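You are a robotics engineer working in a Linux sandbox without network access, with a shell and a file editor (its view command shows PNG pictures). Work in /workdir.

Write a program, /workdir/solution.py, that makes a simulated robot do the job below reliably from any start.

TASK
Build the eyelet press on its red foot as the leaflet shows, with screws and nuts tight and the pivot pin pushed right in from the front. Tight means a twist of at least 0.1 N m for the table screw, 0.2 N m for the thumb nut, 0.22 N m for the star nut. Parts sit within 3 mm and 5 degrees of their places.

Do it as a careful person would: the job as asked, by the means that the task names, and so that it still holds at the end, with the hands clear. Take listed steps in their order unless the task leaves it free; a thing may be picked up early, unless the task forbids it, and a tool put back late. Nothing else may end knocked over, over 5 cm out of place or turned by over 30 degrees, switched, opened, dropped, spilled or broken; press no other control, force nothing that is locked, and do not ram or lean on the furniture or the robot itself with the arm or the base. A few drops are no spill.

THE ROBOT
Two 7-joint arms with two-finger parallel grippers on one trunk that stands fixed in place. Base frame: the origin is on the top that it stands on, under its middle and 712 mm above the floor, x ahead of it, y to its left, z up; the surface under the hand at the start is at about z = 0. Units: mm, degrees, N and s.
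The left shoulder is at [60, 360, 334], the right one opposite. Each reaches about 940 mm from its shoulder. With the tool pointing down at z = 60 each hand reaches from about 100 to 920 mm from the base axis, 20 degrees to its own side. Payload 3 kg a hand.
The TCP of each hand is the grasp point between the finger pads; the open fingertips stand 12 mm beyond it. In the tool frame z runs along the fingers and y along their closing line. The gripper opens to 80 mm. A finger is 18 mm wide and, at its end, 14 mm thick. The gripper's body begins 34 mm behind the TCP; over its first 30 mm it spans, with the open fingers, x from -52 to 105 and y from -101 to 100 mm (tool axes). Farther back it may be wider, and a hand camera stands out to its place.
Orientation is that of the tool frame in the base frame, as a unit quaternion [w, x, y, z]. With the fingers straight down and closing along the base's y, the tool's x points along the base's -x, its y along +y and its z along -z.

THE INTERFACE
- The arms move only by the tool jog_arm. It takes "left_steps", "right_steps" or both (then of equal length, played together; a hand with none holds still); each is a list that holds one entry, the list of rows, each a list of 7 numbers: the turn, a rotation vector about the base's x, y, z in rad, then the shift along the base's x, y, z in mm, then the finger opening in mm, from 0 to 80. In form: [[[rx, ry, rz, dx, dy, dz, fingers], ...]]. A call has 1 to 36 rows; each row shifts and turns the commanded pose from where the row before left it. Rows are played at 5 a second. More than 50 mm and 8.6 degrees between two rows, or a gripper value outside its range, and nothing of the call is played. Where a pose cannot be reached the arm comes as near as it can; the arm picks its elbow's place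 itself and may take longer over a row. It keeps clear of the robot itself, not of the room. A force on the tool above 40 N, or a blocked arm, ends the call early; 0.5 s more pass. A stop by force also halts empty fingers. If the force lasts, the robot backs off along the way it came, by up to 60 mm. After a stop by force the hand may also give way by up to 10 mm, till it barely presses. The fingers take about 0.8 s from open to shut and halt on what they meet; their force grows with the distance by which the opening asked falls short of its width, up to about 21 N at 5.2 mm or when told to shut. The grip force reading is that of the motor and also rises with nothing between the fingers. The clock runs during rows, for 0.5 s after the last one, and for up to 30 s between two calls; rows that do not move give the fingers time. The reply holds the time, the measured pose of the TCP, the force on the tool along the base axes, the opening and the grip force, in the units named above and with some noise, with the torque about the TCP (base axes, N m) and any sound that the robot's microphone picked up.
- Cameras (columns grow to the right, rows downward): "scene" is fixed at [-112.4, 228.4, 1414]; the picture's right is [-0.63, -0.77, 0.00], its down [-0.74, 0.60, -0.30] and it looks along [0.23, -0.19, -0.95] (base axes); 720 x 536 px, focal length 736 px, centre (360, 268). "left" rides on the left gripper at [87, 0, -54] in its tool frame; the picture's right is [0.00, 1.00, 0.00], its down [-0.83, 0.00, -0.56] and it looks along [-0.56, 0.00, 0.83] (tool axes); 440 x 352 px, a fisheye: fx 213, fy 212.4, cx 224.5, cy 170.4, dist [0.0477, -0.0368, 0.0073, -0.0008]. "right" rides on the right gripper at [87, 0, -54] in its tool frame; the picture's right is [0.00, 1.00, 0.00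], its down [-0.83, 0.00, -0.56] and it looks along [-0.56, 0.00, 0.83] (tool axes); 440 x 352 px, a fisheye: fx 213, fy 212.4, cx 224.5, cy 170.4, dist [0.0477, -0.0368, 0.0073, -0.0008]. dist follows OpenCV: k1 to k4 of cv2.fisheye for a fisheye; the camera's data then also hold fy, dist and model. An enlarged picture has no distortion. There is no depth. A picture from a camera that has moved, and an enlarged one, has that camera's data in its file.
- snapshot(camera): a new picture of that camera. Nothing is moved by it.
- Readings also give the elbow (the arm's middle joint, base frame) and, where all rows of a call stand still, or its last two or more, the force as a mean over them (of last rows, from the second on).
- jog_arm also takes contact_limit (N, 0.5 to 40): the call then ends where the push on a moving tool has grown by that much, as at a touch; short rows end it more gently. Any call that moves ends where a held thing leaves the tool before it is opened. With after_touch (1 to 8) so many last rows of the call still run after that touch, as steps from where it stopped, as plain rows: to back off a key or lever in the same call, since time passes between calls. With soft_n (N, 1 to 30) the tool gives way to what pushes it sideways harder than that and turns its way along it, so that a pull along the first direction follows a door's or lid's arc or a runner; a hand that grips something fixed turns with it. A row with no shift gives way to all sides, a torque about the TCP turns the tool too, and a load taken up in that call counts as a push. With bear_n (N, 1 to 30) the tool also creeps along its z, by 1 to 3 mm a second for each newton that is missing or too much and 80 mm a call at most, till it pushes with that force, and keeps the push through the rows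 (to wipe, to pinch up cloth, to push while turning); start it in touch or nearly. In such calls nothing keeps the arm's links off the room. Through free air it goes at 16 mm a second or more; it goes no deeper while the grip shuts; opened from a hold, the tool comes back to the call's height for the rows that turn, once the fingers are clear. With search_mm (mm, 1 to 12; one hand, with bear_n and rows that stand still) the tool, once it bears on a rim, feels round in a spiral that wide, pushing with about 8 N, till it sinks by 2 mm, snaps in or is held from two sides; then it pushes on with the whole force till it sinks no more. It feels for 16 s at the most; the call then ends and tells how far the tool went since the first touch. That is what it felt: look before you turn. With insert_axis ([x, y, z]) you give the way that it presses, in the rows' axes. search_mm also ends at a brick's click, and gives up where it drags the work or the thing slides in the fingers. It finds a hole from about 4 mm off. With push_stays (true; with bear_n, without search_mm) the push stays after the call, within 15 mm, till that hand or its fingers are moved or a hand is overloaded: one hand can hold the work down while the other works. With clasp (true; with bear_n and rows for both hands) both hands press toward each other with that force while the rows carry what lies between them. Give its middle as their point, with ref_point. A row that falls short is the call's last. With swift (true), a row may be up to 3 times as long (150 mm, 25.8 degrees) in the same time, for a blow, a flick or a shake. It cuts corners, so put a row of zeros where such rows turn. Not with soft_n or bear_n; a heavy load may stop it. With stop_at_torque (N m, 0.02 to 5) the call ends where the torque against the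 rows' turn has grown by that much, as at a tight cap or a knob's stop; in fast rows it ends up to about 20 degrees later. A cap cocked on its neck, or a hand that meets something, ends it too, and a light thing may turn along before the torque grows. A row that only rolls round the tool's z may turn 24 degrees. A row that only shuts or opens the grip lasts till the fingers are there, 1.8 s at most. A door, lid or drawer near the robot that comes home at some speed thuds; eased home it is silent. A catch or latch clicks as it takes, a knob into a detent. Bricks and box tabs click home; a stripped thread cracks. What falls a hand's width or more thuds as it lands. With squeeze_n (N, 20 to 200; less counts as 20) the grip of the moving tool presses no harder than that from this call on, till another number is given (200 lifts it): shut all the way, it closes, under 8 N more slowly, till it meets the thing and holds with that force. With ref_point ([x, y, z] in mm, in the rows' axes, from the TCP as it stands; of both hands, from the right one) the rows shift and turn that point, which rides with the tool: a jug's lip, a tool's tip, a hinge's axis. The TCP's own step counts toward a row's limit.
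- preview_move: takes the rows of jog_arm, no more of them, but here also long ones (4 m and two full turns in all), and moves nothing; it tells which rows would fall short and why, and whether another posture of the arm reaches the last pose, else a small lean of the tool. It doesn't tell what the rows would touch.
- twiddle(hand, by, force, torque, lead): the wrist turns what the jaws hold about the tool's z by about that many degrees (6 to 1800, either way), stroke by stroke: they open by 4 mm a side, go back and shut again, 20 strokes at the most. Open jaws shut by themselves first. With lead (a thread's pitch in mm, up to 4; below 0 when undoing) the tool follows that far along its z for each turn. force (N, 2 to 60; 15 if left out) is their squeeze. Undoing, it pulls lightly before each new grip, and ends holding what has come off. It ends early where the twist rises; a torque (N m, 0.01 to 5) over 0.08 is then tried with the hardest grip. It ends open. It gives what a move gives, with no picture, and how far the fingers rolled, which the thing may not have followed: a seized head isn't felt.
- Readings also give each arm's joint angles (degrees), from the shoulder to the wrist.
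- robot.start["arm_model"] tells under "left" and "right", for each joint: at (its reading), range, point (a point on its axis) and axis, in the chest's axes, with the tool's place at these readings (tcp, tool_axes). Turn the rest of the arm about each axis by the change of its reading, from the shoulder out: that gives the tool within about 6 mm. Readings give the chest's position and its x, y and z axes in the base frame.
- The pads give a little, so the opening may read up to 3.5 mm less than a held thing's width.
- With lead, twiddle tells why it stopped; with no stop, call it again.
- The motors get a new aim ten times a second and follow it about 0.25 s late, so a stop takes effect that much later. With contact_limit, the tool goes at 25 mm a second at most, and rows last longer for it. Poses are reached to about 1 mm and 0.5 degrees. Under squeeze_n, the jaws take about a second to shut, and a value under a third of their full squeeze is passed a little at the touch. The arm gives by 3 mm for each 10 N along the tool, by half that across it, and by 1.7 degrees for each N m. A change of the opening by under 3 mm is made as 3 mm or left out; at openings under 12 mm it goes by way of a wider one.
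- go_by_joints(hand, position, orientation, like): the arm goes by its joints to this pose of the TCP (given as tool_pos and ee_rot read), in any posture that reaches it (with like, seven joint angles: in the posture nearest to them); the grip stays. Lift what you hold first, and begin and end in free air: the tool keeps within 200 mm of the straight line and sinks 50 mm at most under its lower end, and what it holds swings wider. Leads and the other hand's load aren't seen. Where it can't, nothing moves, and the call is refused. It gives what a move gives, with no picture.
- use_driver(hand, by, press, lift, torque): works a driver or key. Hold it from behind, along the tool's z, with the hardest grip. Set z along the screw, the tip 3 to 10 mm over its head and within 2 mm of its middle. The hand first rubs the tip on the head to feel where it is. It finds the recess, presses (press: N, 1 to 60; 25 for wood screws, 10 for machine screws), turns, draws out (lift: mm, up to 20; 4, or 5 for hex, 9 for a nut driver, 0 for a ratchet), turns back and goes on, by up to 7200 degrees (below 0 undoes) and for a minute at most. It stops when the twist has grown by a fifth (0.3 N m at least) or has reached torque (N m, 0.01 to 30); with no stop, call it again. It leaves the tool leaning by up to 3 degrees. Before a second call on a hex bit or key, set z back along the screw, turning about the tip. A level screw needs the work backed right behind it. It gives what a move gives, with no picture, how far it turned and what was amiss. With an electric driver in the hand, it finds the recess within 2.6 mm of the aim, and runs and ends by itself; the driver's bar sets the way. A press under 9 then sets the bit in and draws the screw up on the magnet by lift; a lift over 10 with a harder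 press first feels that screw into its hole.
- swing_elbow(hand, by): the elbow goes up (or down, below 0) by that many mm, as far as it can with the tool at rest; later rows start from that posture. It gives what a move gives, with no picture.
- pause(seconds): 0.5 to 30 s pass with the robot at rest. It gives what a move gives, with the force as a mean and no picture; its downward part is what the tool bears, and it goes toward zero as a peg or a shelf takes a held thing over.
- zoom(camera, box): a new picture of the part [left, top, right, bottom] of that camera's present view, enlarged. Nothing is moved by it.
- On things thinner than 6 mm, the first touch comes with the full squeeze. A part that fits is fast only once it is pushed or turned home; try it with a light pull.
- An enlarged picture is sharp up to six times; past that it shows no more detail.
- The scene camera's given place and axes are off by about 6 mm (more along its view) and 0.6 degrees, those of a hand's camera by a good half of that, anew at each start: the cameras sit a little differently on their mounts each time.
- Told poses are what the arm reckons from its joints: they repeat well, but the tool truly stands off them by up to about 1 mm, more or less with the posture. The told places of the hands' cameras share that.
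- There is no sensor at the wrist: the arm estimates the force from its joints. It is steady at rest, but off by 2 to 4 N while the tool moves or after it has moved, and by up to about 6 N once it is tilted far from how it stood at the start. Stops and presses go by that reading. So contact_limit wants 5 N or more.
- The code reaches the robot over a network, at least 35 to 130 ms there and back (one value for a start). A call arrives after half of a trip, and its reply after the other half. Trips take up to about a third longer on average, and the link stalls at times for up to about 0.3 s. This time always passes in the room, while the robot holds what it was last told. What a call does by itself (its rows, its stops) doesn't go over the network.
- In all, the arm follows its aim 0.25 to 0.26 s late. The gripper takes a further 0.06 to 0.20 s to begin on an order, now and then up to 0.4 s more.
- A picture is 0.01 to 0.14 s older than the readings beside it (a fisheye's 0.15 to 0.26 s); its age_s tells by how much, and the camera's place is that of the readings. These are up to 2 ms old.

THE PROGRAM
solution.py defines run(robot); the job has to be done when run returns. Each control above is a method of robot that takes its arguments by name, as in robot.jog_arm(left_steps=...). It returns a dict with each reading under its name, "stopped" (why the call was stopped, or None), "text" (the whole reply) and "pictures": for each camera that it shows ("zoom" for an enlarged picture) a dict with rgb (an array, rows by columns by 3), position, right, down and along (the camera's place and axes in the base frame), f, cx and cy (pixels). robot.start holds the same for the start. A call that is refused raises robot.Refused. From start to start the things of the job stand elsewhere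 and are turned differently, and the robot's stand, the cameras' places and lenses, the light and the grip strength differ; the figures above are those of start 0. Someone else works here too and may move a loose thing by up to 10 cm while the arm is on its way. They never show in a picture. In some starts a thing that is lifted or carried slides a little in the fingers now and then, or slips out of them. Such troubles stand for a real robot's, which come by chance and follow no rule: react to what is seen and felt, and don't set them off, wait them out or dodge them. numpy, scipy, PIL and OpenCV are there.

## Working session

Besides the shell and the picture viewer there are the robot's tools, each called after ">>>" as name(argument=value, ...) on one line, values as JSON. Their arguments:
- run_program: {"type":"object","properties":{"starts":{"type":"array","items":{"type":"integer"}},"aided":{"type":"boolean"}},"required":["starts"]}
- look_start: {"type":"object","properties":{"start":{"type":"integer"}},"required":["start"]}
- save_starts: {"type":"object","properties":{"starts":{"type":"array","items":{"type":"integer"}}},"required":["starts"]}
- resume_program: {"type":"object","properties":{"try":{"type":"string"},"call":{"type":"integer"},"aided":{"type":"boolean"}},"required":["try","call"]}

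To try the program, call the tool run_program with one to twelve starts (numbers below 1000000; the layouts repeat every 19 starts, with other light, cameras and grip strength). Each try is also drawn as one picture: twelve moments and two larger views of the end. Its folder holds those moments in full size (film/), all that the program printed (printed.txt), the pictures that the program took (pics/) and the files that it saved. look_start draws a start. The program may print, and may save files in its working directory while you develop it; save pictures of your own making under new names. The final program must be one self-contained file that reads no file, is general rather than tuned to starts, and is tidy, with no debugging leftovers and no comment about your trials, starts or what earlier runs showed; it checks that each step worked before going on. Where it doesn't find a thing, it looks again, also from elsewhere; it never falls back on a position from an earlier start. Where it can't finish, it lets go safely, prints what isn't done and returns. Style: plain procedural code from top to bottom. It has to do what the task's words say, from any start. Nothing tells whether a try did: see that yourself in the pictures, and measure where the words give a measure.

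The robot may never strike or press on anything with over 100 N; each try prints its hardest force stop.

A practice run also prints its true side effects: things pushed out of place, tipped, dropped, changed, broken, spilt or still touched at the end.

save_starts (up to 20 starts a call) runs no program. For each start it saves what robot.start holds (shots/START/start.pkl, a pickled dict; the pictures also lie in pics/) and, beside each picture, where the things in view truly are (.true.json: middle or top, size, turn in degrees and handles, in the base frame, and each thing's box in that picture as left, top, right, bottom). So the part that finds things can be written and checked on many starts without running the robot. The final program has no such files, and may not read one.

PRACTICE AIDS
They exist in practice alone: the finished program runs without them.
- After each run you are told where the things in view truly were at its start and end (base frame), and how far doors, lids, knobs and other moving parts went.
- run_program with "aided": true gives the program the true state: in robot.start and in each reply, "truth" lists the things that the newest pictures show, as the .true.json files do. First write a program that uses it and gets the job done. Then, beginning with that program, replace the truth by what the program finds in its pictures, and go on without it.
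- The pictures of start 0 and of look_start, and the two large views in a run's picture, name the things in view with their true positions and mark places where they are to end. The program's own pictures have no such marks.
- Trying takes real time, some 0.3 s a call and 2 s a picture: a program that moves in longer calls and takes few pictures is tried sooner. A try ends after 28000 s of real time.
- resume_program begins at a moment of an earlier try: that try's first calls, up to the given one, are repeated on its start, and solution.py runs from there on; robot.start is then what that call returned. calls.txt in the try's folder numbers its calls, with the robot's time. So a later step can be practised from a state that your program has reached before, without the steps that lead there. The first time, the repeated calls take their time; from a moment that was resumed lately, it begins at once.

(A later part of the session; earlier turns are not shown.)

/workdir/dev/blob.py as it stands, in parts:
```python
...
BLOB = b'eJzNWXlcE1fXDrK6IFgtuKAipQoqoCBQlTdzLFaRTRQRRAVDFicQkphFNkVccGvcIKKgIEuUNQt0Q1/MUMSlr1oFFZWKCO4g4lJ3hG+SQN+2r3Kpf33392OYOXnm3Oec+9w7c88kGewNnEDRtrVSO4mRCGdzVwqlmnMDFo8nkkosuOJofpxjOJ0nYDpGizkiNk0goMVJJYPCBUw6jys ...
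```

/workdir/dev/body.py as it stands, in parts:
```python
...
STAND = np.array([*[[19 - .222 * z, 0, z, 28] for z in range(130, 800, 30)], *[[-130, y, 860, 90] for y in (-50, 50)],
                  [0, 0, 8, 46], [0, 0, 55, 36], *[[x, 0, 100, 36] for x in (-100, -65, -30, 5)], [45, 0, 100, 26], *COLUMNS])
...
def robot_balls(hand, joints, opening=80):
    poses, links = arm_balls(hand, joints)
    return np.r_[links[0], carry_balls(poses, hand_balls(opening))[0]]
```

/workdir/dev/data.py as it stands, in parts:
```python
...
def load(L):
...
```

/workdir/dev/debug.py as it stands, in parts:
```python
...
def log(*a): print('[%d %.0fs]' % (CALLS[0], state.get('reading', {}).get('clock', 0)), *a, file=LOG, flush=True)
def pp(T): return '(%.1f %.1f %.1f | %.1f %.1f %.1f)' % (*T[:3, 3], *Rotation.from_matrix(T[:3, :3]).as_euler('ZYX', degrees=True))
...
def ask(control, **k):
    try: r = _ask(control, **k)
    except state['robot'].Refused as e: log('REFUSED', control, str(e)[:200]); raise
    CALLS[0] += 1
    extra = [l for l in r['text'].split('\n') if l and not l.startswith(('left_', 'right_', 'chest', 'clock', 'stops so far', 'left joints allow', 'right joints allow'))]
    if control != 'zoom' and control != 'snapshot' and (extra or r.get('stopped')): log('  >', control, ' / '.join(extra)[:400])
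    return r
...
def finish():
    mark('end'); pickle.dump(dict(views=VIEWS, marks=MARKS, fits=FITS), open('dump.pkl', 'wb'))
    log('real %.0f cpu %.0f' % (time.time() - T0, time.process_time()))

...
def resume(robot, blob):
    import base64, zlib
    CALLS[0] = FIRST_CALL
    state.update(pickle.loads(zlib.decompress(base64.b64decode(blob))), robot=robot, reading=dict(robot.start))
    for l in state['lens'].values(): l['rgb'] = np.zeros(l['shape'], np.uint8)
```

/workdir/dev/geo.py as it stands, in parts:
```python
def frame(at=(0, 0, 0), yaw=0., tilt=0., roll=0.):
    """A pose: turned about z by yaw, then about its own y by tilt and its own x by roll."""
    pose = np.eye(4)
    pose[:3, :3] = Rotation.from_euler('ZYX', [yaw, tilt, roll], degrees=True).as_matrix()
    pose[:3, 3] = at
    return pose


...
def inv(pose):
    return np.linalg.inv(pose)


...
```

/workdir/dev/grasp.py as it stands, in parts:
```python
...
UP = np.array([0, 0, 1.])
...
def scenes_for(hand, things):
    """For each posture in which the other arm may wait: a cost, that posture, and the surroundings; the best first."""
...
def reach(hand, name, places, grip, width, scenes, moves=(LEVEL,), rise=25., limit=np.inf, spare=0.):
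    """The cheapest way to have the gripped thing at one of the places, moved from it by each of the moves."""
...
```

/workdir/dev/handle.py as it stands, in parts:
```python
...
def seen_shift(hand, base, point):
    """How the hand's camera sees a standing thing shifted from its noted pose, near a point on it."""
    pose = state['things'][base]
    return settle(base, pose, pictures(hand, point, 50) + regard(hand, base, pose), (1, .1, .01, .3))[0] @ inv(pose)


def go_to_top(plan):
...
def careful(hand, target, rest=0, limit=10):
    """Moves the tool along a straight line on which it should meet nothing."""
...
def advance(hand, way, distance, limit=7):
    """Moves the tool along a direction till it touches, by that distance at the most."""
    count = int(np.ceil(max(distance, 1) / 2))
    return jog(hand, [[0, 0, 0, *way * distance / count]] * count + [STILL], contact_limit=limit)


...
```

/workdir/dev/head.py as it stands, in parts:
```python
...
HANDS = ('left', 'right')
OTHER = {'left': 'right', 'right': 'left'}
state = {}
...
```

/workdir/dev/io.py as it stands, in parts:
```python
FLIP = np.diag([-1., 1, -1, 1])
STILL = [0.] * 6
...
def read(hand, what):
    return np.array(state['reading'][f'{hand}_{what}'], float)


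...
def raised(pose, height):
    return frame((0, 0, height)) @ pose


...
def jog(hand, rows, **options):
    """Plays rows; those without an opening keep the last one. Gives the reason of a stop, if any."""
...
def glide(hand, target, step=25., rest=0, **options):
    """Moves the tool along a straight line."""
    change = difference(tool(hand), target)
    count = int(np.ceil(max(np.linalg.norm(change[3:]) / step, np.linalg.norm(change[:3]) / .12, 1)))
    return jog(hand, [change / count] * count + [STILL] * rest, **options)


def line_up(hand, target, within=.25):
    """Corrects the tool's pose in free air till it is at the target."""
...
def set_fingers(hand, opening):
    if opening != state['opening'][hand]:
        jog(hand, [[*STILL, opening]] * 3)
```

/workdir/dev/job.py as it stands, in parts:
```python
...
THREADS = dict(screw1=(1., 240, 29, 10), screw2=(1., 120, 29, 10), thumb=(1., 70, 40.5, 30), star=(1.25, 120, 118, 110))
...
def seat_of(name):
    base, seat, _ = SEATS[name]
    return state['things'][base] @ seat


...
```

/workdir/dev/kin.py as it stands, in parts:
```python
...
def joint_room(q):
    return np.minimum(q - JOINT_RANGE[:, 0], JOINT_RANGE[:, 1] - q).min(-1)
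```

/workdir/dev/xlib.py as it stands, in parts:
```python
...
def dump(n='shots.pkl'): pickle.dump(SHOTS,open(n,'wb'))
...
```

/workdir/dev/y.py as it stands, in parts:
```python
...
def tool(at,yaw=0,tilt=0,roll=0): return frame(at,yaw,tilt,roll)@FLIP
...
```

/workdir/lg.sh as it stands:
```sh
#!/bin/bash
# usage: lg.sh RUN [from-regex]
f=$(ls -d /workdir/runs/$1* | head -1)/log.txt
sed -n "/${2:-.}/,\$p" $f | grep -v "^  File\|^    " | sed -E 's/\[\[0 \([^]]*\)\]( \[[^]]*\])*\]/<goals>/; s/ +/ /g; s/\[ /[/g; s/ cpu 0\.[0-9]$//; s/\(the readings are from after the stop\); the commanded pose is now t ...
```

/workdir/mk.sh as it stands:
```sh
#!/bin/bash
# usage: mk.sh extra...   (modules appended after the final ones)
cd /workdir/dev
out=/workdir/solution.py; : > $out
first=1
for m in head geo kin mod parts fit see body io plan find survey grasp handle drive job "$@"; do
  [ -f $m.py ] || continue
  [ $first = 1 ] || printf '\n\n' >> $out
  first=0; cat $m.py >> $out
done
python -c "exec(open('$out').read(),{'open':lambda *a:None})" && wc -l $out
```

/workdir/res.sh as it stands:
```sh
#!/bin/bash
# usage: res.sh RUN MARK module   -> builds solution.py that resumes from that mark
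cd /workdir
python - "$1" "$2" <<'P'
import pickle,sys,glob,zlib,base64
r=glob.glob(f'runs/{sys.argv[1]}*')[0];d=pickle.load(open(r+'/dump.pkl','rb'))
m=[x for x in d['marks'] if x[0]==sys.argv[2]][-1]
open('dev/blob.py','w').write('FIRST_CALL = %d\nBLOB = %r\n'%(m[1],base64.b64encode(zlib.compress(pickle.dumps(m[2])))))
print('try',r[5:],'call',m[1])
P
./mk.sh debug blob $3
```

```bash
cd /workdir && W=250 ./lg.sh 034_start10 "MARK mount table" | grep -v found | cut -c1-260; echo; W=250 ./lg.sh 034_start11 "MARK mount spring" | grep -v found; echo;  W=200 ./lg.sh 034_start13 "MARK stock" | grep "stroke\|CHECK lever\|CHECK pin\|TROUBLE\|take star\|reach\|SLID\|push_home\|nut at\|refused" | awk '/stroke/{printf "%s/%s/%s/%s ", $4,$5,$6,substr($8,1,1); next} {print}' | cut -c1-900
```

```text
[175 187s] MARK mount table
[175 187s] plan_move anvil <dict> <24> [(0.0 0 0.0 | 0 0.0 0)] 26.50 None -> <left tilt 0 cost 3 5 wait 0 at (247.1 -386.8 41.5 | 165.0 0 0) top [247. -387. 166.]> cpu 3.1
[180 202s] refused left [29.9 11.4 9. 100. -1.1 106.7 -60.5] [69.13 52.49 11.06 63.36 -9.67 64.99 -115. ] other [-0.2 -30.1 0.2 115.1 0. 94.9 0.1] (247.1 -386.8 166.5 | -15.0 0 180.0)
[181 204s] refused left [49.51 31.95 10.03 81.68 -5.38 85.84 -87.75] [69.13 52.49 11.06 63.36 -9.67 64.99 -115. ] other [-0.2 -30.1 0.2 115.1 0. 94.9 0.1] (247.1 -386.8 166.5 | -15.0 0 180.0)
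[182 205s] refused left [59.32 42.22 10.54 72.52 -7.52 75.41 -101.38] [69.13 52.49 11.06 63.36 -9.67 64.99 -115. ] other [-0.2 -30.1 0.2 115.1 0. 94.9 0.1] (247.1 -386.8 166.5 | -15.0 0 180.0)
[188 216s] fit anvil [100] d [2.62 -2.48 -0.01] [0. 0. 0.] score 0.27 sight 1.00
[190 222s] fit anvil [101] d [2.96 -0.43 -0.01] [0. 0. 0.] score 0.27 sight 1.00
[199 234s] fit anvil [102] hold d [0.15 -0.08 0. ] [0.02 0. 0. ] score 0.11 sight 0.45
[201 240s] take anvil <left tilt 0 cost 3 5 wait 0 at (247.1 -386.8 41.5 | 165.0 0 0) top [247. -387. 166.]> -> None
[201 240s] MARK held anvil
[201 240s] refused left [45.6 68.5 59.9 59.6 -55.6 77.5 -99.3] [46.25 29.85 30.19 93.99 -40.25 48.16 -138. ] other [-0.2 -30.1 0.2 115.1 0. 94.9 0.1] (319.0 -320.2 277.5 | -55.0 -21.0 -171.0)
[201 240s] refused left [45.6 68.5 59.9 59.6 -55.6 77.5 -99.3] [45.92 49.18 45.05 76.79 -47.92 62.83 -118.65] other [-0.2 -30.1 0.2 115.1 0. 94.9 0.1] (257.3 -373.9 222.0 | -37.9 -12.7 -178.6)
[201 240s] refused left [45.6 68.5 59.9 59.6 -55.6 77.5 -99.3] [45.76 58.84 52.47 68.2 -51.76 70.16 -108.98] other [-0.2 -30.1 0.2 115.1 0. 94.9 0.1] (245.5 -386.3 196.8 | -27.1 -6.8 179.4)
[203 244s] > jog_arm left hand out of reach, approached as far as the arm can: row 3 (row 3: the arm would meet the other arm; short by 4.0 mm and 2.0 degrees)
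[204 245s] > jog_arm left hand out of reach, approached as far as the arm can: row 1 (row 1: the arm would meet the other arm; short by 4.0 mm and 2.0 degrees)
[204 245s] bring left <24> [(0.0 0 0.0 | 0 0.0 0)] 26.50 RAISED Trouble('the left arm was stopped on its way')
[204 245s] TROUBLE mount anvil the left arm was stopped on its way
[204 245s] MARK trouble
[317 316s] > go_by_joints heard: thud, thud / stopped (left hand): the held thing left the tool; the commanded pose is now the measured one
[317 316s] Traceback (most recent call last):

During handling of the above exception, another exception occurred:

Traceback (most recent call last):

During handling of the above exception, another exception occurred:

Traceback (most recent call last):
<run_path>.Trouble: the left arm was stopped on its way

During handling of the above exception, another exception occurred:

Traceback (most recent call last):
<run_path>.Trouble: the left arm was stopped on its way

[317 316s] MARK end
[317 316s] real 489 cpu 104

[616 947s] MARK mount spring
[616 947s] plan_move collar <dict> <24> [(0.0 0 0.0 | 0 0.0 0)] 25.50 None -> <right tilt 30 cost 10 19 wait 30 at (240.2 388.6 16.6 | -45.0 30.0 0) top [240. 389. 322.]> cpu 13.2
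[617 962s] take collar <right tilt 30 cost 10 19 wait 30 at (240.2 388.6 16.6 | -45.0 30.0 0) top [240. 389. 322.]> RAISED Trouble('no free way for the right arm')
[617 962s] TROUBLE mount collar no free way for the right arm
[617 962s] MARK trouble
[707 997s] plan_move collar <dict> <24> [(0.0 0 0.0 | 0 0.0 0)] 25.50 None -> <right tilt 30 cost 12 21 wait 30 at (240.3 388.9 16.6 | -45.1 30.0 0) top [240. 389. 322.]> cpu 14.0
[709 1031s] take collar <right tilt 30 cost 12 21 wait 30 at (240.3 388.9 16.6 | -45.1 30.0 0) top [240. 389. 322.]> RAISED Trouble('no free way for the right arm')
[709 1031s] TROUBLE mount collar no free way for the right arm
[709 1031s] MARK trouble
[709 1031s] Traceback (most recent call last):
<run_path>.Trouble: gave up

[709 1031s] MARK end
[709 1031s] real 1183 cpu 165

[163 174s] push_home right (334.0 -35.2 35.4 | -90.0 -15.0 180.0) [-0. -0. -1.] -> -0.16
[174 197s] refused left [46.24 20.31 4.08 94.12 -4.67 63.12 65.9 ] [70.39 37.03 -0.34 89.63 0.25 53.34 85. ] other [-43.4 -30.1 -1.1 115.2 -0.5 94.8 0.6] (298.6 -299.6 166.5 | -165.0 0 180.0)
[175 199s] refused left [58.32 28.67 1.87 91.87 -2.21 58.23 75.45] [70.39 37.03 -0.34 89.63 0.25 53.34 85. ] other [-43.4 -30.1 -1.1 115.2 -0.5 94.8 0.6] (298.6 -299.6 166.5 | -165.0 0 180.0)
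[176 200s] refused left [64.35 32.85 0.77 90.75 -0.98 55.78 80.22] [70.39 37.03 -0.34 89.63 0.25 53.34 85. ] other [-43.4 -30.1 -1.2 115.2 -0.5 94.8 0.6] (298.6 -299.6 166.5 | -165.0 0 180.0)
[209 255s] push_home left (334.7 -35.1 40.8 | -150.0 -0.1 -179.9) [-0. -0. -1.] -> 0.36
[250 331s] push_home right (334.1 -93.4 36.1 | 89.9 14.8 179.9) [-0. -0. -1.] -> 0.22
[294 406s] nut at 6.189647047359934
70/-0.26/-0.25/F 70/-0.11/-0.08/F 70/-0.10/-0.06/F 70/0.00/0.02/F 70/-0.10/-0.09/F 71/-0.01/-0.02/F 70/-0.13/-0.10/F 70/-0.08/-0.05/F 71/-0.32/-0.30/F 70/-0.34/-0.31/F 70/-0.15/-0.10/F 70/-0.16/-0.16/F 70/-0.27/-0.23/F 71/-0.15/-0.10/F 70/-0.35/-0.34/F 70/-0.29/-0.24/F 71/-0.05/-0.04/F 71/-0.23/-0.26/F 70/-0.13/-0.21/F 70/-0.08/-0.08/F 70/-0.25/-0.20/F 70/-0.08/-0.09/F 70/-0.08/-0.06/F 71/-0.14/-0.12/F 70/-0.18/-0.15/F 70/-0.13/-0.10/F 70/-0.21/-0.16/F 70/-0.32/-0.30/F 70/-0.25/-0.23/F 18/0.08/0.05/T 70/-0.25/-0.24/F 36/-0.17/-0.14/T 70/-0.12/-0.16/F 12/-0.12/-0.13/T 9/-0.17/-0.18/T [542 804s] push_home right (333.8 -151.5 97.4 | -180.0 -29.8 -179.9) [-0. -0. -1.] -> -4.22
[576 864s] push_home right (333.8 -84.5 150.2 | -90.0 -0.2 179.9) [-0. -0. -1.] -> -0.31
[607 937s] SLID spring (0 0 -2.9 | 0 -0.2 0)
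[611 943s] SLID spring (0.0 0 3.0 | 0 0 0)
[615 948s] push_home right (334.0 -33.7 122.1 | -74.9 -0.7 179.7) [-0. -0. -1.] -> 0.46
[648 1016s] push_home right (334.0 -151.6 117.3 | 60.2 15.3 -180.0) [-0. -0. -1.] -> 0.97
[699 1111s] push_home left (333.5 -33.4 141.0 | -120.2 -15.8 -179.1) [-0. -0. -1.] -> -0.97
[722 1155s] > jog_arm left hand out of reach, approached as far as the arm can: row 1 (row 1: the arm would meet the robot's body; short by 5.0 mm and 0 degrees)
[722 1155s] take star <left tilt 0 cost 36 36 wait 0 at (213.5 -379.4 18.0 | -176.7 0 0) top [268. -324. 159.]> RAISED Trouble('the left hand fell short')
[722 1155s] TROUBLE mount star the left hand fell short
[739 1180s] nut at 7.783947809956487
120/0.12/0.11/F 120/-0.01/0.01/F 120/-0.02/-0.02/F 120/0.07/0.11/F 120/-0.04/-0.04/F 120/0.25/0.17/F 120/0.04/0.07/F 120/-0.03/0.06/F 120/-0.07/-0.06/F 120/0.10/0.08/F 121/0.00/-0.03/F 120/0.08/0.08/F 120/-0.05/-0.01/F 120/0.03/0.05/F 120/-0.01/0.08/F 120/0.09/0.05/F 120/0.00/0.11/F 120/-0.03/0.01/F 62/-0.26/0.09/T 4/-0.28/0.14/T [905 1451s] push_home left (334.0 -49.4 151.5 | 90.1 0.2 179.9) [-0. -0. -1.] -> 0.59
[910 1458s] CHECK lever (-0.3 0.4 -0.3 | -0.1 0 -0.1) 0.60 1.00 base 0.52
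[910 1458s] CHECK lever (-0.3 0.2 -0.2 | 0.3 -0.2 -0.4) 0.60 1.00 base 0.45
[930 1497s] refused right [-72.13 0.73 78.7 155.09 102.24 -8.9 -96.48] [-30.46 -7.74 52.5 157.98 68.17 7.7 -46.65] other [-43.9 -30.1 -0.8 115.1 -0.4 94.9 0.3] (477.0 -271.7 173.0 | -178.6 21.8 170.5)
[946 1520s] push_home right (309.5 -85.2 147.3 | 179.4 0.1 179.9) [1. -0. 0.] -> -0.05
[951 1528s] CHECK pin (0 -0.2 0.5 | 0.5 0 -0.2) 0.52 0.27 base 0.61
[951 1528s] CHECK pin (-0.1 0 0.6 | 0.3 -0.1 -0.2) 0.56 0.29 base 0.52
```

```bash
cd /workdir && cat > tmp/refused.py <<'E'
exec(open('dev/offl.py').read())
import re
names=['sh']*3+['up']*4+['el']*3+['f%d'%i for i in range(7)]+['w%d'%i for i in range(3)]+['fing']*4+['body']*12+['back','arm','cam','flange']
seen=set()
for f in sorted(glob.glob('runs/0[2-9]*/log.txt')):
    d=None
    for l in open(f):
        m=re.search(r'refused (\w+) \[([^]]*)\] \[([^]]*)\] other \[([^]]*)\] \(([^|]*)',l)
        if not m or (f,m[3]) in seen: continue
        seen.add((f,m[3]));h=m[1];a,b,o=[np.array(m[i].split(),float) for i in (2,3,4)]
        out=[]
        for q in (a,b):
            B=robot_balls(h,q,50);O=np.r_[robot_balls(OTHER[h],o),STAND];on=names+['mast']*(len(STAND)-10)+['col']*10
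            G=np.linalg.norm(B[3:,None,:3]-O[:,:3],axis=2)-B[3:,3:]-O[:,3];G[:4,-10:]=999
            i,j=np.unravel_index(G[:,:40].argmin(),(len(G),40));k,n=np.unravel_index(G[:,40:].argmin(),G[:,40:].shape)
            out.append('%s-%s %.0f %s-%s %.0f jr%.0f'%(names[3+i],on[j],G[i,j],names[3+k],on[40+n],G[k,40+n],joint_room(q)))
        print(f[5:16],h[0],m[5].strip(),'|',out[0],'->',out[1])
E
OMP_NUM_THREADS=1 python tmp/refused.py; grep -h "REFUSED" runs/03*/log.txt | cut -d' ' -f3- | sort | uniq -c
```

```text
026_start0/ l 187.5 -267.4 163.5 | body-sh 92 body-col 86 jr65 -> body-sh 21 body-col 27 jr67
031_start4/ l 206.9 -311.0 178.5 | f6-fing 48 fing-mast 205 jr68 -> w2-sh 19 back-col 26 jr65
031_start4/ l 207.3 -312.3 178.5 | f6-fing 62 el-mast 190 jr74 -> w2-sh 19 back-col 24 jr65
032_start6/ l 299.9 219.9 165.8 | f6-sh 238 f5-mast 152 jr22 -> f5-sh 304 cam-col 102 jr8
034_start10 l 247.1 -386.8 166.5 | w0-body 203 el-mast 251 jr72 -> f6-sh 36 back-col 59 jr47
034_start10 l 319.0 -320.2 277.5 | w2-sh 55 back-col 60 jr30 -> body-sh 57 body-col 92 jr69
034_start10 l 257.3 -373.9 222.0 | w2-sh 55 back-col 60 jr30 -> body-sh 25 body-col 60 jr50
034_start10 l 245.5 -386.3 196.8 | w2-sh 55 back-col 60 jr30 -> w2-sh 36 back-col 52 jr40
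034_start13 l 298.6 -299.6 166.5 | cam-sh 224 el-mast 224 jr53 -> cam-sh 36 cam-col 60 jr34
034_start13 r 477.0 -271.7 173.0 | el-el 448 cam-col 190 jr19 -> el-el 397 f6-col 193 jr16
034_start6/ l 51.7 -155.0 159.5 | body-sh 60 body-col 114 jr37 -> w0-up 29 f6-mast 46 jr40
034_start6/ l 282.5 -389.1 147.0 | body-sh 45 body-col 71 jr62 -> cam-sh 53 cam-col 42 jr42
     23 REFUSED go_by_joints it found no way there; nothing moved
```

```bash
cd /workdir && cat > dev/e11.py <<'E'
def run(robot):
    try:
        resume(robot, BLOB); name = 'thumb'
        def truth():
            t = [x for x in ask('snapshot', camera=hand).get('truth', []) if 'thumb' in str(x)]
            return str(t)[:200]
        pitch, degrees, tips, down = THREADS[name]
        seat = seat_of(name); grip, width = frame((0, 0, tips + 12 - down)) @ FLIP, 25.8
        others = {other: pose for other, pose in state['things'].items() if other != name}
        places, moves = [(0, seat @ frame(yaw=yaw)) for yaw in range(0, 360, 5)], [frame(yaw=-turn) for turn in np.linspace(0, degrees, 7)]
        plan = min([plan for plan in (reach(hand, name, places, grip, width - 3, scenes_for(hand, others), moves) for hand in HANDS) if plan], key=lambda p: p['cost'])
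        hand, opening = plan['hand'], width + 9
        set_fingers(hand, opening); go_to_top(plan); careful(hand, plan['bend'], 2)
        start = seen_shift(hand, 'foot', seat[:3, 3]) @ plan['place'] @ grip
        line_up(hand, raised(start, 18), .4); advance(hand, -UP, 18, 6); line_up(hand, start, .4)
        log(truth())
        def s(deg, first=0):
            tz = lambda: read(hand, 'ft_torque')[2]
            if first: glide(hand, start @ frame(yaw=first), contact_limit=10)
            n = int(np.ceil(abs(deg) / 5)); jog(hand, [[*STILL, 0]]); jog(hand, [STILL] * 3); a = tz()
            jog(hand, [[0, 0, -np.radians(deg) / n, 0, 0, 0]] * n + [STILL] * 2); b = tz()
            jog(hand, [STILL] * 4); c = tz()
            jog(hand, [[*STILL, opening], STILL, STILL]); d = tz()
            glide(hand, start, contact_limit=10)
            log('stroke', deg, 'closed %.2f turned %.2f later %.2f open %.2f' % (a, b, c, d), truth())
        for deg in (10, 10, 20, 40, 40, 20): s(deg)
        s(-40, 40); s(-40, 40); s(20); s(20); s(20); s(20); s(20); s(20)
        s(-40, 40); s(-40, 40)
        glide(hand, start @ frame(yaw=30), contact_limit=10)
        for tq in (.3, .3, .45, .7):
            r = ask('twiddle', hand=hand, by=60 if tq > .3 else 120, torque=tq, lead=1, force=30); log('TW', tq, pp(inv(start) @ tool(hand)), truth())
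            state['opening'][hand] = float(read(hand, 'width')); glide(hand, start @ frame(yaw=30), contact_limit=10)
    except Exception: log(traceback.format_exc()); print('FAILED', traceback.format_exc()[-300:])
    finish()
E
./res.sh 034_start13 "run_down thumb" e11
```

```text
try 034_start13 call 510
1835 /workdir/solution.py
```

>>> resume_program(try="034_start13", call=510, aided=true)

```text
start 13: the program ran to its end; ended at 960 s after 148 calls; force stops 1, the hardest at 40 N; side effects: none; picture: runs/035_start13/film.png
truly, at the start (base frame, mm): press table middle [275.0, 195.0, 4.0], turned 86.0 degrees; eyelet anvil middle [299.0, -301.0, 25.0], turned 172.0 degrees; edge guide middle [152.0, 68.0, 9.0], turned -148.0 degrees; spacer tube middle [269.0, 320.0, 30.0], turned 166.0 degrees; press arm middle [315.0, 82.0, 39.0], turned -21.0 degrees; clamp collar middle [455.0, 107.0, 4.0], turned -63.0 degrees; return spring middle [200.0, 274.0, 13.0], turned -36.0 degrees; press ram middle [419.0, -392.0, 52.0], turned -81.0 degrees; press lever middle [116.0, -66.0, 11.0], turned -95.0 degrees; pivot pin middle [324.0, -404.0, 20.0], turned -81.0 degrees; table screw middle [397.0, -248.0, 19.0], turned -81.0 degrees; table screw middle [403.0, -291.0, 19.0], turned -81.0 degrees; thumb nut middle [190.0, -249.0, 8.0], turned 88.0 degrees; star nut middle [214.0, -381.0, 8.0], turned -115.0 degrees; desk fan vanes middle [414.0, 343.0, 265.0], turned to 0.0 degrees (shut 0.0, open 180.0); desk fan plug middle [685.0, 130.0, 160.0], turned -90.0 degrees
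truly, at the end (base frame, mm): press table middle [334.0, -35.0, 24.0], turned -90.0 degrees; eyelet anvil middle [334.0, -36.0, 25.0], turned -173.0 degrees; edge guide middle [334.0, -94.0, 29.0], turned -90.0 degrees; spacer tube middle [269.0, 320.0, 30.0], turned 166.0 degrees; press arm middle [315.0, 82.0, 39.0], turned -21.0 degrees; clamp collar middle [455.0, 107.0, 4.0], turned -63.0 degrees; return spring middle [200.0, 274.0, 13.0], turned -36.0 degrees; press lever middle [116.0, -66.0, 11.0], turned -95.0 degrees; table screw middle [397.0, -248.0, 19.0], turned -81.0 degrees; table screw middle [403.0, -291.0, 19.0], turned -81.0 degrees; thumb nut middle [334.0, -98.0, 38.0], turned 22.0 degrees; star nut middle [214.0, -381.0, 8.0], turned -115.0 degrees; cross screwdriver middle [249.0, -82.0, 15.0], turned -83.0 degrees; leaflet middle [568.0, -148.0, 133.0], turned -87.0 degrees; parts holder middle [357.0, -328.0, 18.0], turned -81.0 degrees; desk fan vanes middle [414.0, 343.0, 265.0], turned to 0.0 degrees (shut 0.0, open 180.0)
truly, parts that move: desk fan vanes turns from 0 (shut) to 180 (open) degrees: 0 at the start, 0 to 0 on the way, 0 at the end; desk fan speed dial turns from 0 (shut) to 120 (open) degrees: 0 at the start, 0 to 0 on the way, 0 at the end
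```

```bash
cd /workdir && W=420 ./lg.sh 035 | grep -v " fit "
```

```text
[529 756s] [{'name': 'thumb nut', 'centre': [334.0, -98.0, 38.0], 'size': [26.0, 26.0, 16.0], 'yaw': 18.0, 'tilt': 0, 'foot_top_z': [30.0, 46.0]}]
[536 763s] stroke 10 closed -0.26 turned 0.08 later 0.11 open -0.06 [{'name': 'thumb nut', 'centre': [334.0, -98.0, 38.0], 'size': [26.0, 26.0, 16.0], 'yaw': 18.0, 'tilt': 0, 'foot_top_z': [30.0, 46.0]}]
[543 771s] stroke 10 closed -0.13 turned 0.18 later 0.12 open -0.04 [{'name': 'thumb nut', 'centre': [334.0, -98.0, 38.0], 'size': [26.0, 26.0, 16.0], 'yaw': 18.0, 'tilt': 0, 'foot_top_z': [30.0, 46.0]}]
[550 780s] stroke 20 closed -0.16 turned -0.05 later -0.10 open -0.20 [{'name': 'thumb nut', 'centre': [334.0, -98.0, 38.0], 'size': [26.0, 26.0, 16.0], 'yaw': 18.0, 'tilt': 0, 'foot_top_z': [30.0, 46.0]}]
[557 790s] stroke 40 closed -0.36 turned -0.17 later -0.20 open -0.33 [{'name': 'thumb nut', 'centre': [334.0, -98.0, 38.0], 'size': [26.0, 26.0, 16.0], 'yaw': 17.0, 'tilt': 0, 'foot_top_z': [30.0, 46.0]}]
[564 800s] stroke 40 closed -0.28 turned -0.09 later -0.25 open -0.29 [{'name': 'thumb nut', 'centre': [334.0, -98.0, 38.0], 'size': [26.0, 26.0, 16.0], 'yaw': 17.0, 'tilt': 0, 'foot_top_z': [30.0, 46.0]}]
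[571 808s] stroke 20 closed -0.23 turned -0.12 later -0.12 open -0.22 [{'name': 'thumb nut', 'centre': [334.0, -98.0, 38.0], 'size': [26.0, 26.0, 16.0], 'yaw': 17.0, 'tilt': 0, 'foot_top_z': [30.0, 46.0]}]
[579 819s] stroke -40 closed -0.12 turned -0.31 later -0.37 open -0.32 [{'name': 'thumb nut', 'centre': [334.0, -98.0, 38.0], 'size': [26.0, 26.0, 16.0], 'yaw': 51.0, 'tilt': 0, 'foot_top_z': [30.0, 46.0]}]
[587 829s] stroke -40 closed -0.29 turned -0.22 later -0.22 open -0.27 [{'name': 'thumb nut', 'centre': [334.0, -98.0, 38.0], 'size': [26.0, 26.0, 16.0], 'yaw': 91.0, 'tilt': 0, 'foot_top_z': [30.0, 46.0]}]
[594 838s] stroke 20 closed -0.21 turned -0.17 later -0.14 open -0.17 [{'name': 'thumb nut', 'centre': [334.0, -98.0, 38.0], 'size': [26.0, 26.0, 16.0], 'yaw': 71.0, 'tilt': 0, 'foot_top_z': [30.0, 46.0]}]
[601 846s] stroke 20 closed -0.18 turned -0.20 later -0.21 open -0.18 [{'name': 'thumb nut', 'centre': [334.0, -98.0, 38.0], 'size': [26.0, 26.0, 16.0], 'yaw': 51.0, 'tilt': 0, 'foot_top_z': [30.0, 46.0]}]
[608 854s] stroke 20 closed -0.32 turned -0.16 later -0.26 open -0.20 [{'name': 'thumb nut', 'centre': [334.0, -98.0, 38.0], 'size': [26.0, 26.0, 16.0], 'yaw': 33.0, 'tilt': 0, 'foot_top_z': [30.0, 46.0]}]
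[615 863s] stroke 20 closed -0.17 turned -0.11 later -0.17 open -0.14 [{'name': 'thumb nut', 'centre': [334.0, -98.0, 38.0], 'size': [26.0, 26.0, 16.0], 'yaw': 23.0, 'tilt': 0, 'foot_top_z': [30.0, 46.0]}]
[622 871s] stroke 20 closed -0.23 turned -0.07 later -0.07 open -0.16 [{'name': 'thumb nut', 'centre': [334.0, -98.0, 38.0], 'size': [26.0, 26.0, 16.0], 'yaw': 18.0, 'tilt': 0, 'foot_top_z': [30.0, 46.0]}]
[629 879s] stroke 20 closed -0.29 turned 0.02 later 0.00 open -0.11 [{'name': 'thumb nut', 'centre': [334.0, -98.0, 38.0], 'size': [26.0, 26.0, 16.0], 'yaw': 18.0, 'tilt': 0, 'foot_top_z': [30.0, 46.0]}]
[637 890s] stroke -40 closed -0.15 turned -0.24 later -0.24 open -0.26 [{'name': 'thumb nut', 'centre': [334.0, -98.0, 38.0], 'size': [26.0, 26.0, 16.0], 'yaw': 52.0, 'tilt': 0, 'foot_top_z': [30.0, 46.0]}]
[645 901s] stroke -40 closed -0.17 turned -0.07 later -0.06 open -0.04 [{'name': 'thumb nut', 'centre': [334.0, -98.0, 38.0], 'size': [26.0, 26.0, 16.0], 'yaw': 91.0, 'tilt': 0, 'foot_top_z': [30.0, 46.0]}]
[647 917s] > twiddle fingers rolled: 63.0 / strokes: 3 / stopped: the twist at the wrist rose to the torque asked for
[648 917s] TW 0.3 (0.3 -0.8 -1.1 | 94.4 0.4 -0.6) [{'name': 'thumb nut', 'centre': [334.0, -98.0, 38.0], 'size': [26.0, 26.0, 16.0], 'yaw': 26.0, 'tilt': 0, 'foot_top_z': [30.0, 46.0]}]
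[650 936s] > twiddle fingers rolled: 63.0 / strokes: 3 / stopped: the twist at the wrist rose to the torque asked for
[651 936s] TW 0.3 (0.6 -0.4 -0.6 | 93.6 0.1 -0.5) [{'name': 'thumb nut', 'centre': [334.0, -98.0, 38.0], 'size': [26.0, 26.0, 16.0], 'yaw': 22.0, 'tilt': 0, 'foot_top_z': [30.0, 46.0]}]
[653 946s] > twiddle fingers rolled: 60.0 / strokes: 1
[654 946s] TW 0.45 (0 0 0.1 | 89.8 0.1 0) [{'name': 'thumb nut', 'centre': [334.0, -98.0, 38.0], 'size': [26.0, 26.0, 16.0], 'yaw': 22.0, 'tilt': 0, 'foot_top_z': [30.0, 46.0]}]
[656 957s] > twiddle fingers rolled: 60.0 / strokes: 1
[657 957s] TW 0.7 (0.3 -0.4 0.2 | 90.3 -0.3 0) [{'name': 'thumb nut', 'centre': [334.0, -98.0, 38.0], 'size': [26.0, 26.0, 16.0], 'yaw': 22.0, 'tilt': 0, 'foot_top_z': [30.0, 46.0]}]
[658 960s] MARK end
[658 960s] real 954 cpu 5
```

```bash
cd /workdir && rm -rf dev_old2 && cp -r dev dev_old2 && grep -h " fit " runs/03[024]_*/log.txt runs/027*/log.txt | python -c "
import sys,re,collections,numpy as np
D=collections.defaultdict(list)
for l in sys.stdin:
    m=re.search(r'fit (\w+) \[([^]]*)\] (hold)?.*score ([\d.]+) sight ([\d.]+)',l)
    if m: D[m[1].rstrip('12'),m[3] or ''].append((float(m[4]),float(m[5])))
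for k in sorted(D):
    a=np.array(D[k]);print(k,len(a),'score',np.quantile(a[:,0],[0,.1,.5]).round(2),'sight',np.quantile(a[:,1],[0,.5]).round(2))
"; python - <<'E'
import pickle,numpy as np
L=pickle.load(open('/workdir/tmp/layouts.pkl','rb'))
for k in sorted(L):
    print(k,[(n,T[:2,3]) for n,T in L[k].items() if abs(T[1,0])<1e-9 and T[0,0]>0 and n not in('fan','leaflet')],end=' ')
L[8]['star'][:2,3]=114,-251;a=np.radians(114);L[8]['star'][:2,:2]=[[np.cos(a),-np.sin(a)],[np.sin(a),np.cos(a)]]
pickle.dump(L,open('/workdir/tmp/layouts.pkl','wb'))
E
```

```text
('anvil', '') 14 score [0.27 0.39 0.71] sight [0.4 1. ]
('anvil', 'hold') 13 score [0.11 0.5  0.57] sight [0.45 0.45]
('arm', '') 63 score [0.   0.25 0.49] sight [0. 1.]
('arm', 'hold') 20 score [0.41 0.43 0.46] sight [0.91 0.91]
('collar', '') 16 score [0.49 0.6  0.66] sight [0.73 0.92]
('collar', 'hold') 16 score [0.53 0.6  0.68] sight [0.52 0.58]
('driver', '') 6 score [0.54 0.55 0.58] sight [0.97 1.  ]
('driver', 'hold') 535 score [0.   0.04 0.1 ] sight [0.44 0.74]
('fan', '') 11 score [0.33 0.36 0.39] sight [5.3  6.38]
('foot', '') 424 score [0.   0.34 0.59] sight [0.   0.43]
('guide', '') 12 score [0.44 0.55 0.68] sight [0.2  0.93]
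('guide', 'hold') 12 score [0.61 0.65 0.7 ] sight [0.62 0.78]
('leaflet', '') 11 score [0.26 0.33 0.34] sight [6.7  7.34]
('lever', '') 8 score [0.59 0.6  0.6 ] sight [0.84 1.  ]
('lever', 'hold') 8 score [0.51 0.53 0.58] sight [0.57 0.58]
('pin', '') 8 score [0.36 0.4  0.44] sight [0.27 0.64]
('pin', 'hold') 8 score [0.4  0.44 0.5 ] sight [0.41 0.45]
('ram', '') 16 score [0.39 0.42 0.52] sight [0.2  0.42]
('ram', 'hold') 20 score [0.41 0.43 0.48] sight [0.37 0.71]
('screw', '') 52 score [0.   0.14 0.43] sight [0.24 0.48]
('screw', 'hold') 16 score [0.19 0.34 0.43] sight [0.22 0.45]
('spring', '') 22 score [0.18 0.21 0.4 ] sight [0.46 1.  ]
('spring', 'hold') 32 score [0.05 0.13 0.31] sight [0.09 0.34]
('star', '') 18 score [0.1  0.15 0.49] sight [1. 1.]
('star', 'hold') 43 score [0.21 0.46 0.55] sight [0.89 1.  ]
('table', '') 26 score [0.59 0.64 0.72] sight [1. 1.]
('table', 'hold') 25 score [0.61 0.62 0.71] sight [0.79 0.8 ]
('thumb', '') 12 score [0.45 0.46 0.53] sight [1. 1.]
('thumb', 'hold') 42 score [0.34 0.44 0.56] sight [0.51 1.  ]
('tube', '') 22 score [0.55 0.63 0.76] sight [0.43 1.  ]
('tube', 'hold') 23 score [0.62 0.7  0.77] sight [0.69 0.74]
0 [] 1 [] 2 [] 3 [] 4 [] 5 [] 6 [] 7 [] 8 [('star', array([ 170., -330.]))] 9 [('spring', array([300., 120.]))] 10 [('star', array([ 150., -150.]))] 11 [] 12 [] 13 [] 14 [] 15 [] 16 [] 17 [] 18 [] 
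```

```bash
cd /workdir; wc -l dev/*.py; cat mk.sh res.sh lg.sh; cat dev/head.py dev/geo.py dev/kin.py
```

```text
     2 dev/blob.py
    46 dev/body.py
    10 dev/data.py
    74 dev/debug.py
   138 dev/drive.py
    28 dev/e1.py
    22 dev/e10.py
    34 dev/e11.py
    33 dev/e2.py
    38 dev/e3.py
    29 dev/e4.py
    16 dev/e5.py
    13 dev/e6.py
    14 dev/e7.py
    16 dev/e8.py
    96 dev/e9.py
   137 dev/find.py
   112 dev/fit.py
    26 dev/geo.py
   140 dev/grasp.py
   187 dev/handle.py
    17 dev/head.py
    63 dev/io.py
   169 dev/job.py
    80 dev/kin.py
    89 dev/mod.py
    58 dev/off.py
    25 dev/offl.py
    15 dev/offsee.py
    62 dev/parts.py
   170 dev/plan.py
   120 dev/see.py
    10 dev/showshots.py
     1 dev/step.py
   133 dev/survey.py
     8 dev/t1.py
    19 dev/t2.py
    11 dev/watch.py
    75 dev/xlib.py
    44 dev/y.py
  2380 total
#!/bin/bash
# usage: mk.sh extra...   (modules appended after the final ones)
cd /workdir/dev
out=/workdir/solution.py; : > $out
first=1
for m in head geo kin mod parts fit see body io plan find survey grasp handle drive job "$@"; do
  [ -f $m.py ] || continue
  [ $first = 1 ] || printf '\n\n' >> $out
  first=0; cat $m.py >> $out
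done
python -c "exec(open('$out').read(),{'open':lambda *a:None})" && wc -l $out
#!/bin/bash
# usage: res.sh RUN MARK module   -> builds solution.py that resumes from that mark
cd /workdir
python - "$1" "$2" <<'P'
import pickle,sys,glob,zlib,base64
r=glob.glob(f'runs/{sys.argv[1]}*')[0];d=pickle.load(open(r+'/dump.pkl','rb'))
m=[x for x in d['marks'] if x[0]==sys.argv[2]][-1]
open('dev/blob.py','w').write('FIRST_CALL = %d\nBLOB = %r\n'%(m[1],base64.b64encode(zlib.compress(pickle.dumps(m[2])))))
print('try',r[5:],'call',m[1])
P
./mk.sh debug blob $3
#!/bin/bash
# usage: lg.sh RUN [from-regex]
f=$(ls -d /workdir/runs/$1* | head -1)/log.txt
sed -n "/${2:-.}/,\$p" $f | grep -v "^  File\|^    " | sed -E 's/\[\[0 \([^]]*\)\]( \[[^]]*\])*\]/<goals>/; s/ +/ /g; s/\[ /[/g; s/ cpu 0\.[0-9]$//; s/\(the readings are from after the stop\); the commanded pose is now the measured one//; s/-0\.0([ )])/0\1/g; s/ 0\.0([ )])/ 0\1/g' | cut -c1-${W:-230}
"""Builds the eyelet press on its foot, step by step as the leaflet shows. Units: mm, degrees, N."""
from itertools import combinations, product

import cv2
import numpy as np
from scipy.optimize import least_squares
from scipy.sparse.csgraph import dijkstra
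from scipy.spatial import cKDTree
from scipy.spatial.transform import Rotation

HANDS = ('left', 'right')
OTHER = {'left': 'right', 'right': 'left'}
state = {}


class Trouble(Exception):
    """A step did not work."""
def frame(at=(0, 0, 0), yaw=0., tilt=0., roll=0.):
    """A pose: turned about z by yaw, then about its own y by tilt and its own x by roll."""
    pose = np.eye(4)
    pose[:3, :3] = Rotation.from_euler('ZYX', [yaw, tilt, roll], degrees=True).as_matrix()
    pose[:3, 3] = at
    return pose


def nudge(step):
    """The pose that shifts by step[:3] (mm) and turns by the rotation vector step[3:] (degrees)."""
    pose = np.eye(4)
    pose[:3, :3] = cv2.Rodrigues(np.radians(np.array(step[3:], float)))[0]
    pose[:3, 3] = step[:3]
    return pose


def inv(pose):
    return np.linalg.inv(pose)


def carry(pose, points):
    return np.asarray(points, float) @ pose[:3, :3].T + pose[:3, 3]


def yaw_of(pose):
    return np.degrees(np.arctan2(pose[1, 0], pose[0, 0]))
SHOULDER = {'left': np.array([60., 360., 334.]), 'right': np.array([60., -360., 334.])}
MIRROR = {'left': np.array([-1., 1, -1, 1, -1, 1, -1]), 'right': np.ones(7)}
JOINT_RANGE = np.array([[-164., 164], [-99, 99], [-164, 164], [6, 174], [-164, 164], [-33, 179], [-209, 119]])
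UPPER, FORE, CRANK, WRIST, HAND = 316., 384., 82.5, 88., 207.


def dot(a, b):
    return (a * b).sum(-1)


def unit(v):
    return v / (np.linalg.norm(v, axis=-1, keepdims=True) + 1e-12)


def spin(v, axis, angle):
    """Turns vectors that stand square to the axis about it (rad)."""
    return v * np.cos(angle)[..., None] + np.cross(axis, v) * np.sin(angle)[..., None]


def angle_about(axis, a, b):
    return np.arctan2(dot(axis, np.cross(a, b)), dot(a, b))


def forward(hand, joints):
    """Tool poses (n, 4, 4) and the arm's skeleton for rows of joint angles."""
    q = np.radians(np.atleast_2d(joints) * MIRROR[hand]).T
    up = np.tile([0., 0, 1], (q.shape[1], 1))
    axis2 = spin(np.tile([0., 1, 0], (q.shape[1], 1)), up, q[0])
    upper = spin(up, axis2, q[1])
    axis4 = spin(axis2, upper, q[2])
    fore = spin(upper, axis4, q[3])
    axis6 = spin(axis4, fore, q[4])
    z = spin(fore, axis6, q[5])
    back = np.cross(axis6, z)
    x = spin(back, z, q[6])
    top = SHOULDER[hand] + UPPER * upper
    elbow = top + CRANK * np.cross(axis4, upper)
    root = elbow - CRANK * np.cross(axis4, fore)
    wrist = root + FORE * fore
    knuckle = wrist - WRIST * back
    poses = np.tile(np.eye(4), (len(z), 1, 1))
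    poses[:, :3] = np.stack([x, np.cross(z, x), z, knuckle + HAND * z], -1)
    return poses, dict(top=top, elbow=elbow, root=root, wrist=wrist, knuckle=knuckle,
                       axis2=axis2, axis4=axis4, axis6=axis6, upper=upper, fore=fore)


def inverse(hand, pose, last=np.arange(-207., 119, 4)):
    """All elbow-up postures that reach the pose, one or two for each angle of the last joint."""
    z = np.tile(pose[:3, 2], (len(last), 1))
    back = spin(np.tile(pose[:3, 0], (len(last), 1)), z, -np.radians(last) * MIRROR[hand][6])
    axis6 = np.cross(z, back)
    reach = pose[:3, 3] - HAND * z + WRIST * back - SHOULDER[hand]
    d = np.linalg.norm(reach, axis=1)
    n = reach / d[:, None]
    a, b = np.hypot(UPPER, CRANK), np.hypot(FORE, CRANK)
    found = []
    with np.errstate(invalid='ignore', divide='ignore'):
        alpha = np.arccos((a * a + d * d - b * b) / (2 * a * d)) + np.arctan2(CRANK, UPPER)
        beta = np.arccos((b * b + d * d - a * a) / (2 * b * d)) + np.arctan2(CRANK, FORE)
        across = axis6 - n * dot(n, axis6)[:, None]
        swivel = np.arccos(dot(n, axis6) / np.tan(beta) / np.linalg.norm(across, axis=1))
        for side in (1, -1):
            out = spin(unit(across), n, side * swivel)
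            upper = n * np.cos(alpha)[:, None] + out * np.sin(alpha)[:, None]
            fore = n * np.cos(beta)[:, None] - out * np.sin(beta)[:, None]
            axis4 = np.cross(out, n)
            for flip in (1, -1):
                q1 = np.arctan2(flip * upper[:, 1], flip * upper[:, 0])
                axis2 = np.stack([-np.sin(q1), np.cos(q1), 0 * q1], -1)
                q6 = (angle_about(axis6, fore, z) + 1.) % (2 * np.pi) - 1.
                q = np.stack([q1, flip * np.arccos(upper[:, 2]), angle_about(upper, axis2, axis4), alpha + beta,
                              angle_about(fore, axis4, axis6), q6, q1], -1)
                q = np.degrees(q) * MIRROR[hand]
                q[:, 6] = last
                found.append(q[(joint_room(q) > 0) & (out[:, 2] > 0)])
    return np.concatenate(found)


def joint_room(q):
    return np.minimum(q - JOINT_RANGE[:, 0], JOINT_RANGE[:, 1] - q).min(-1)
```

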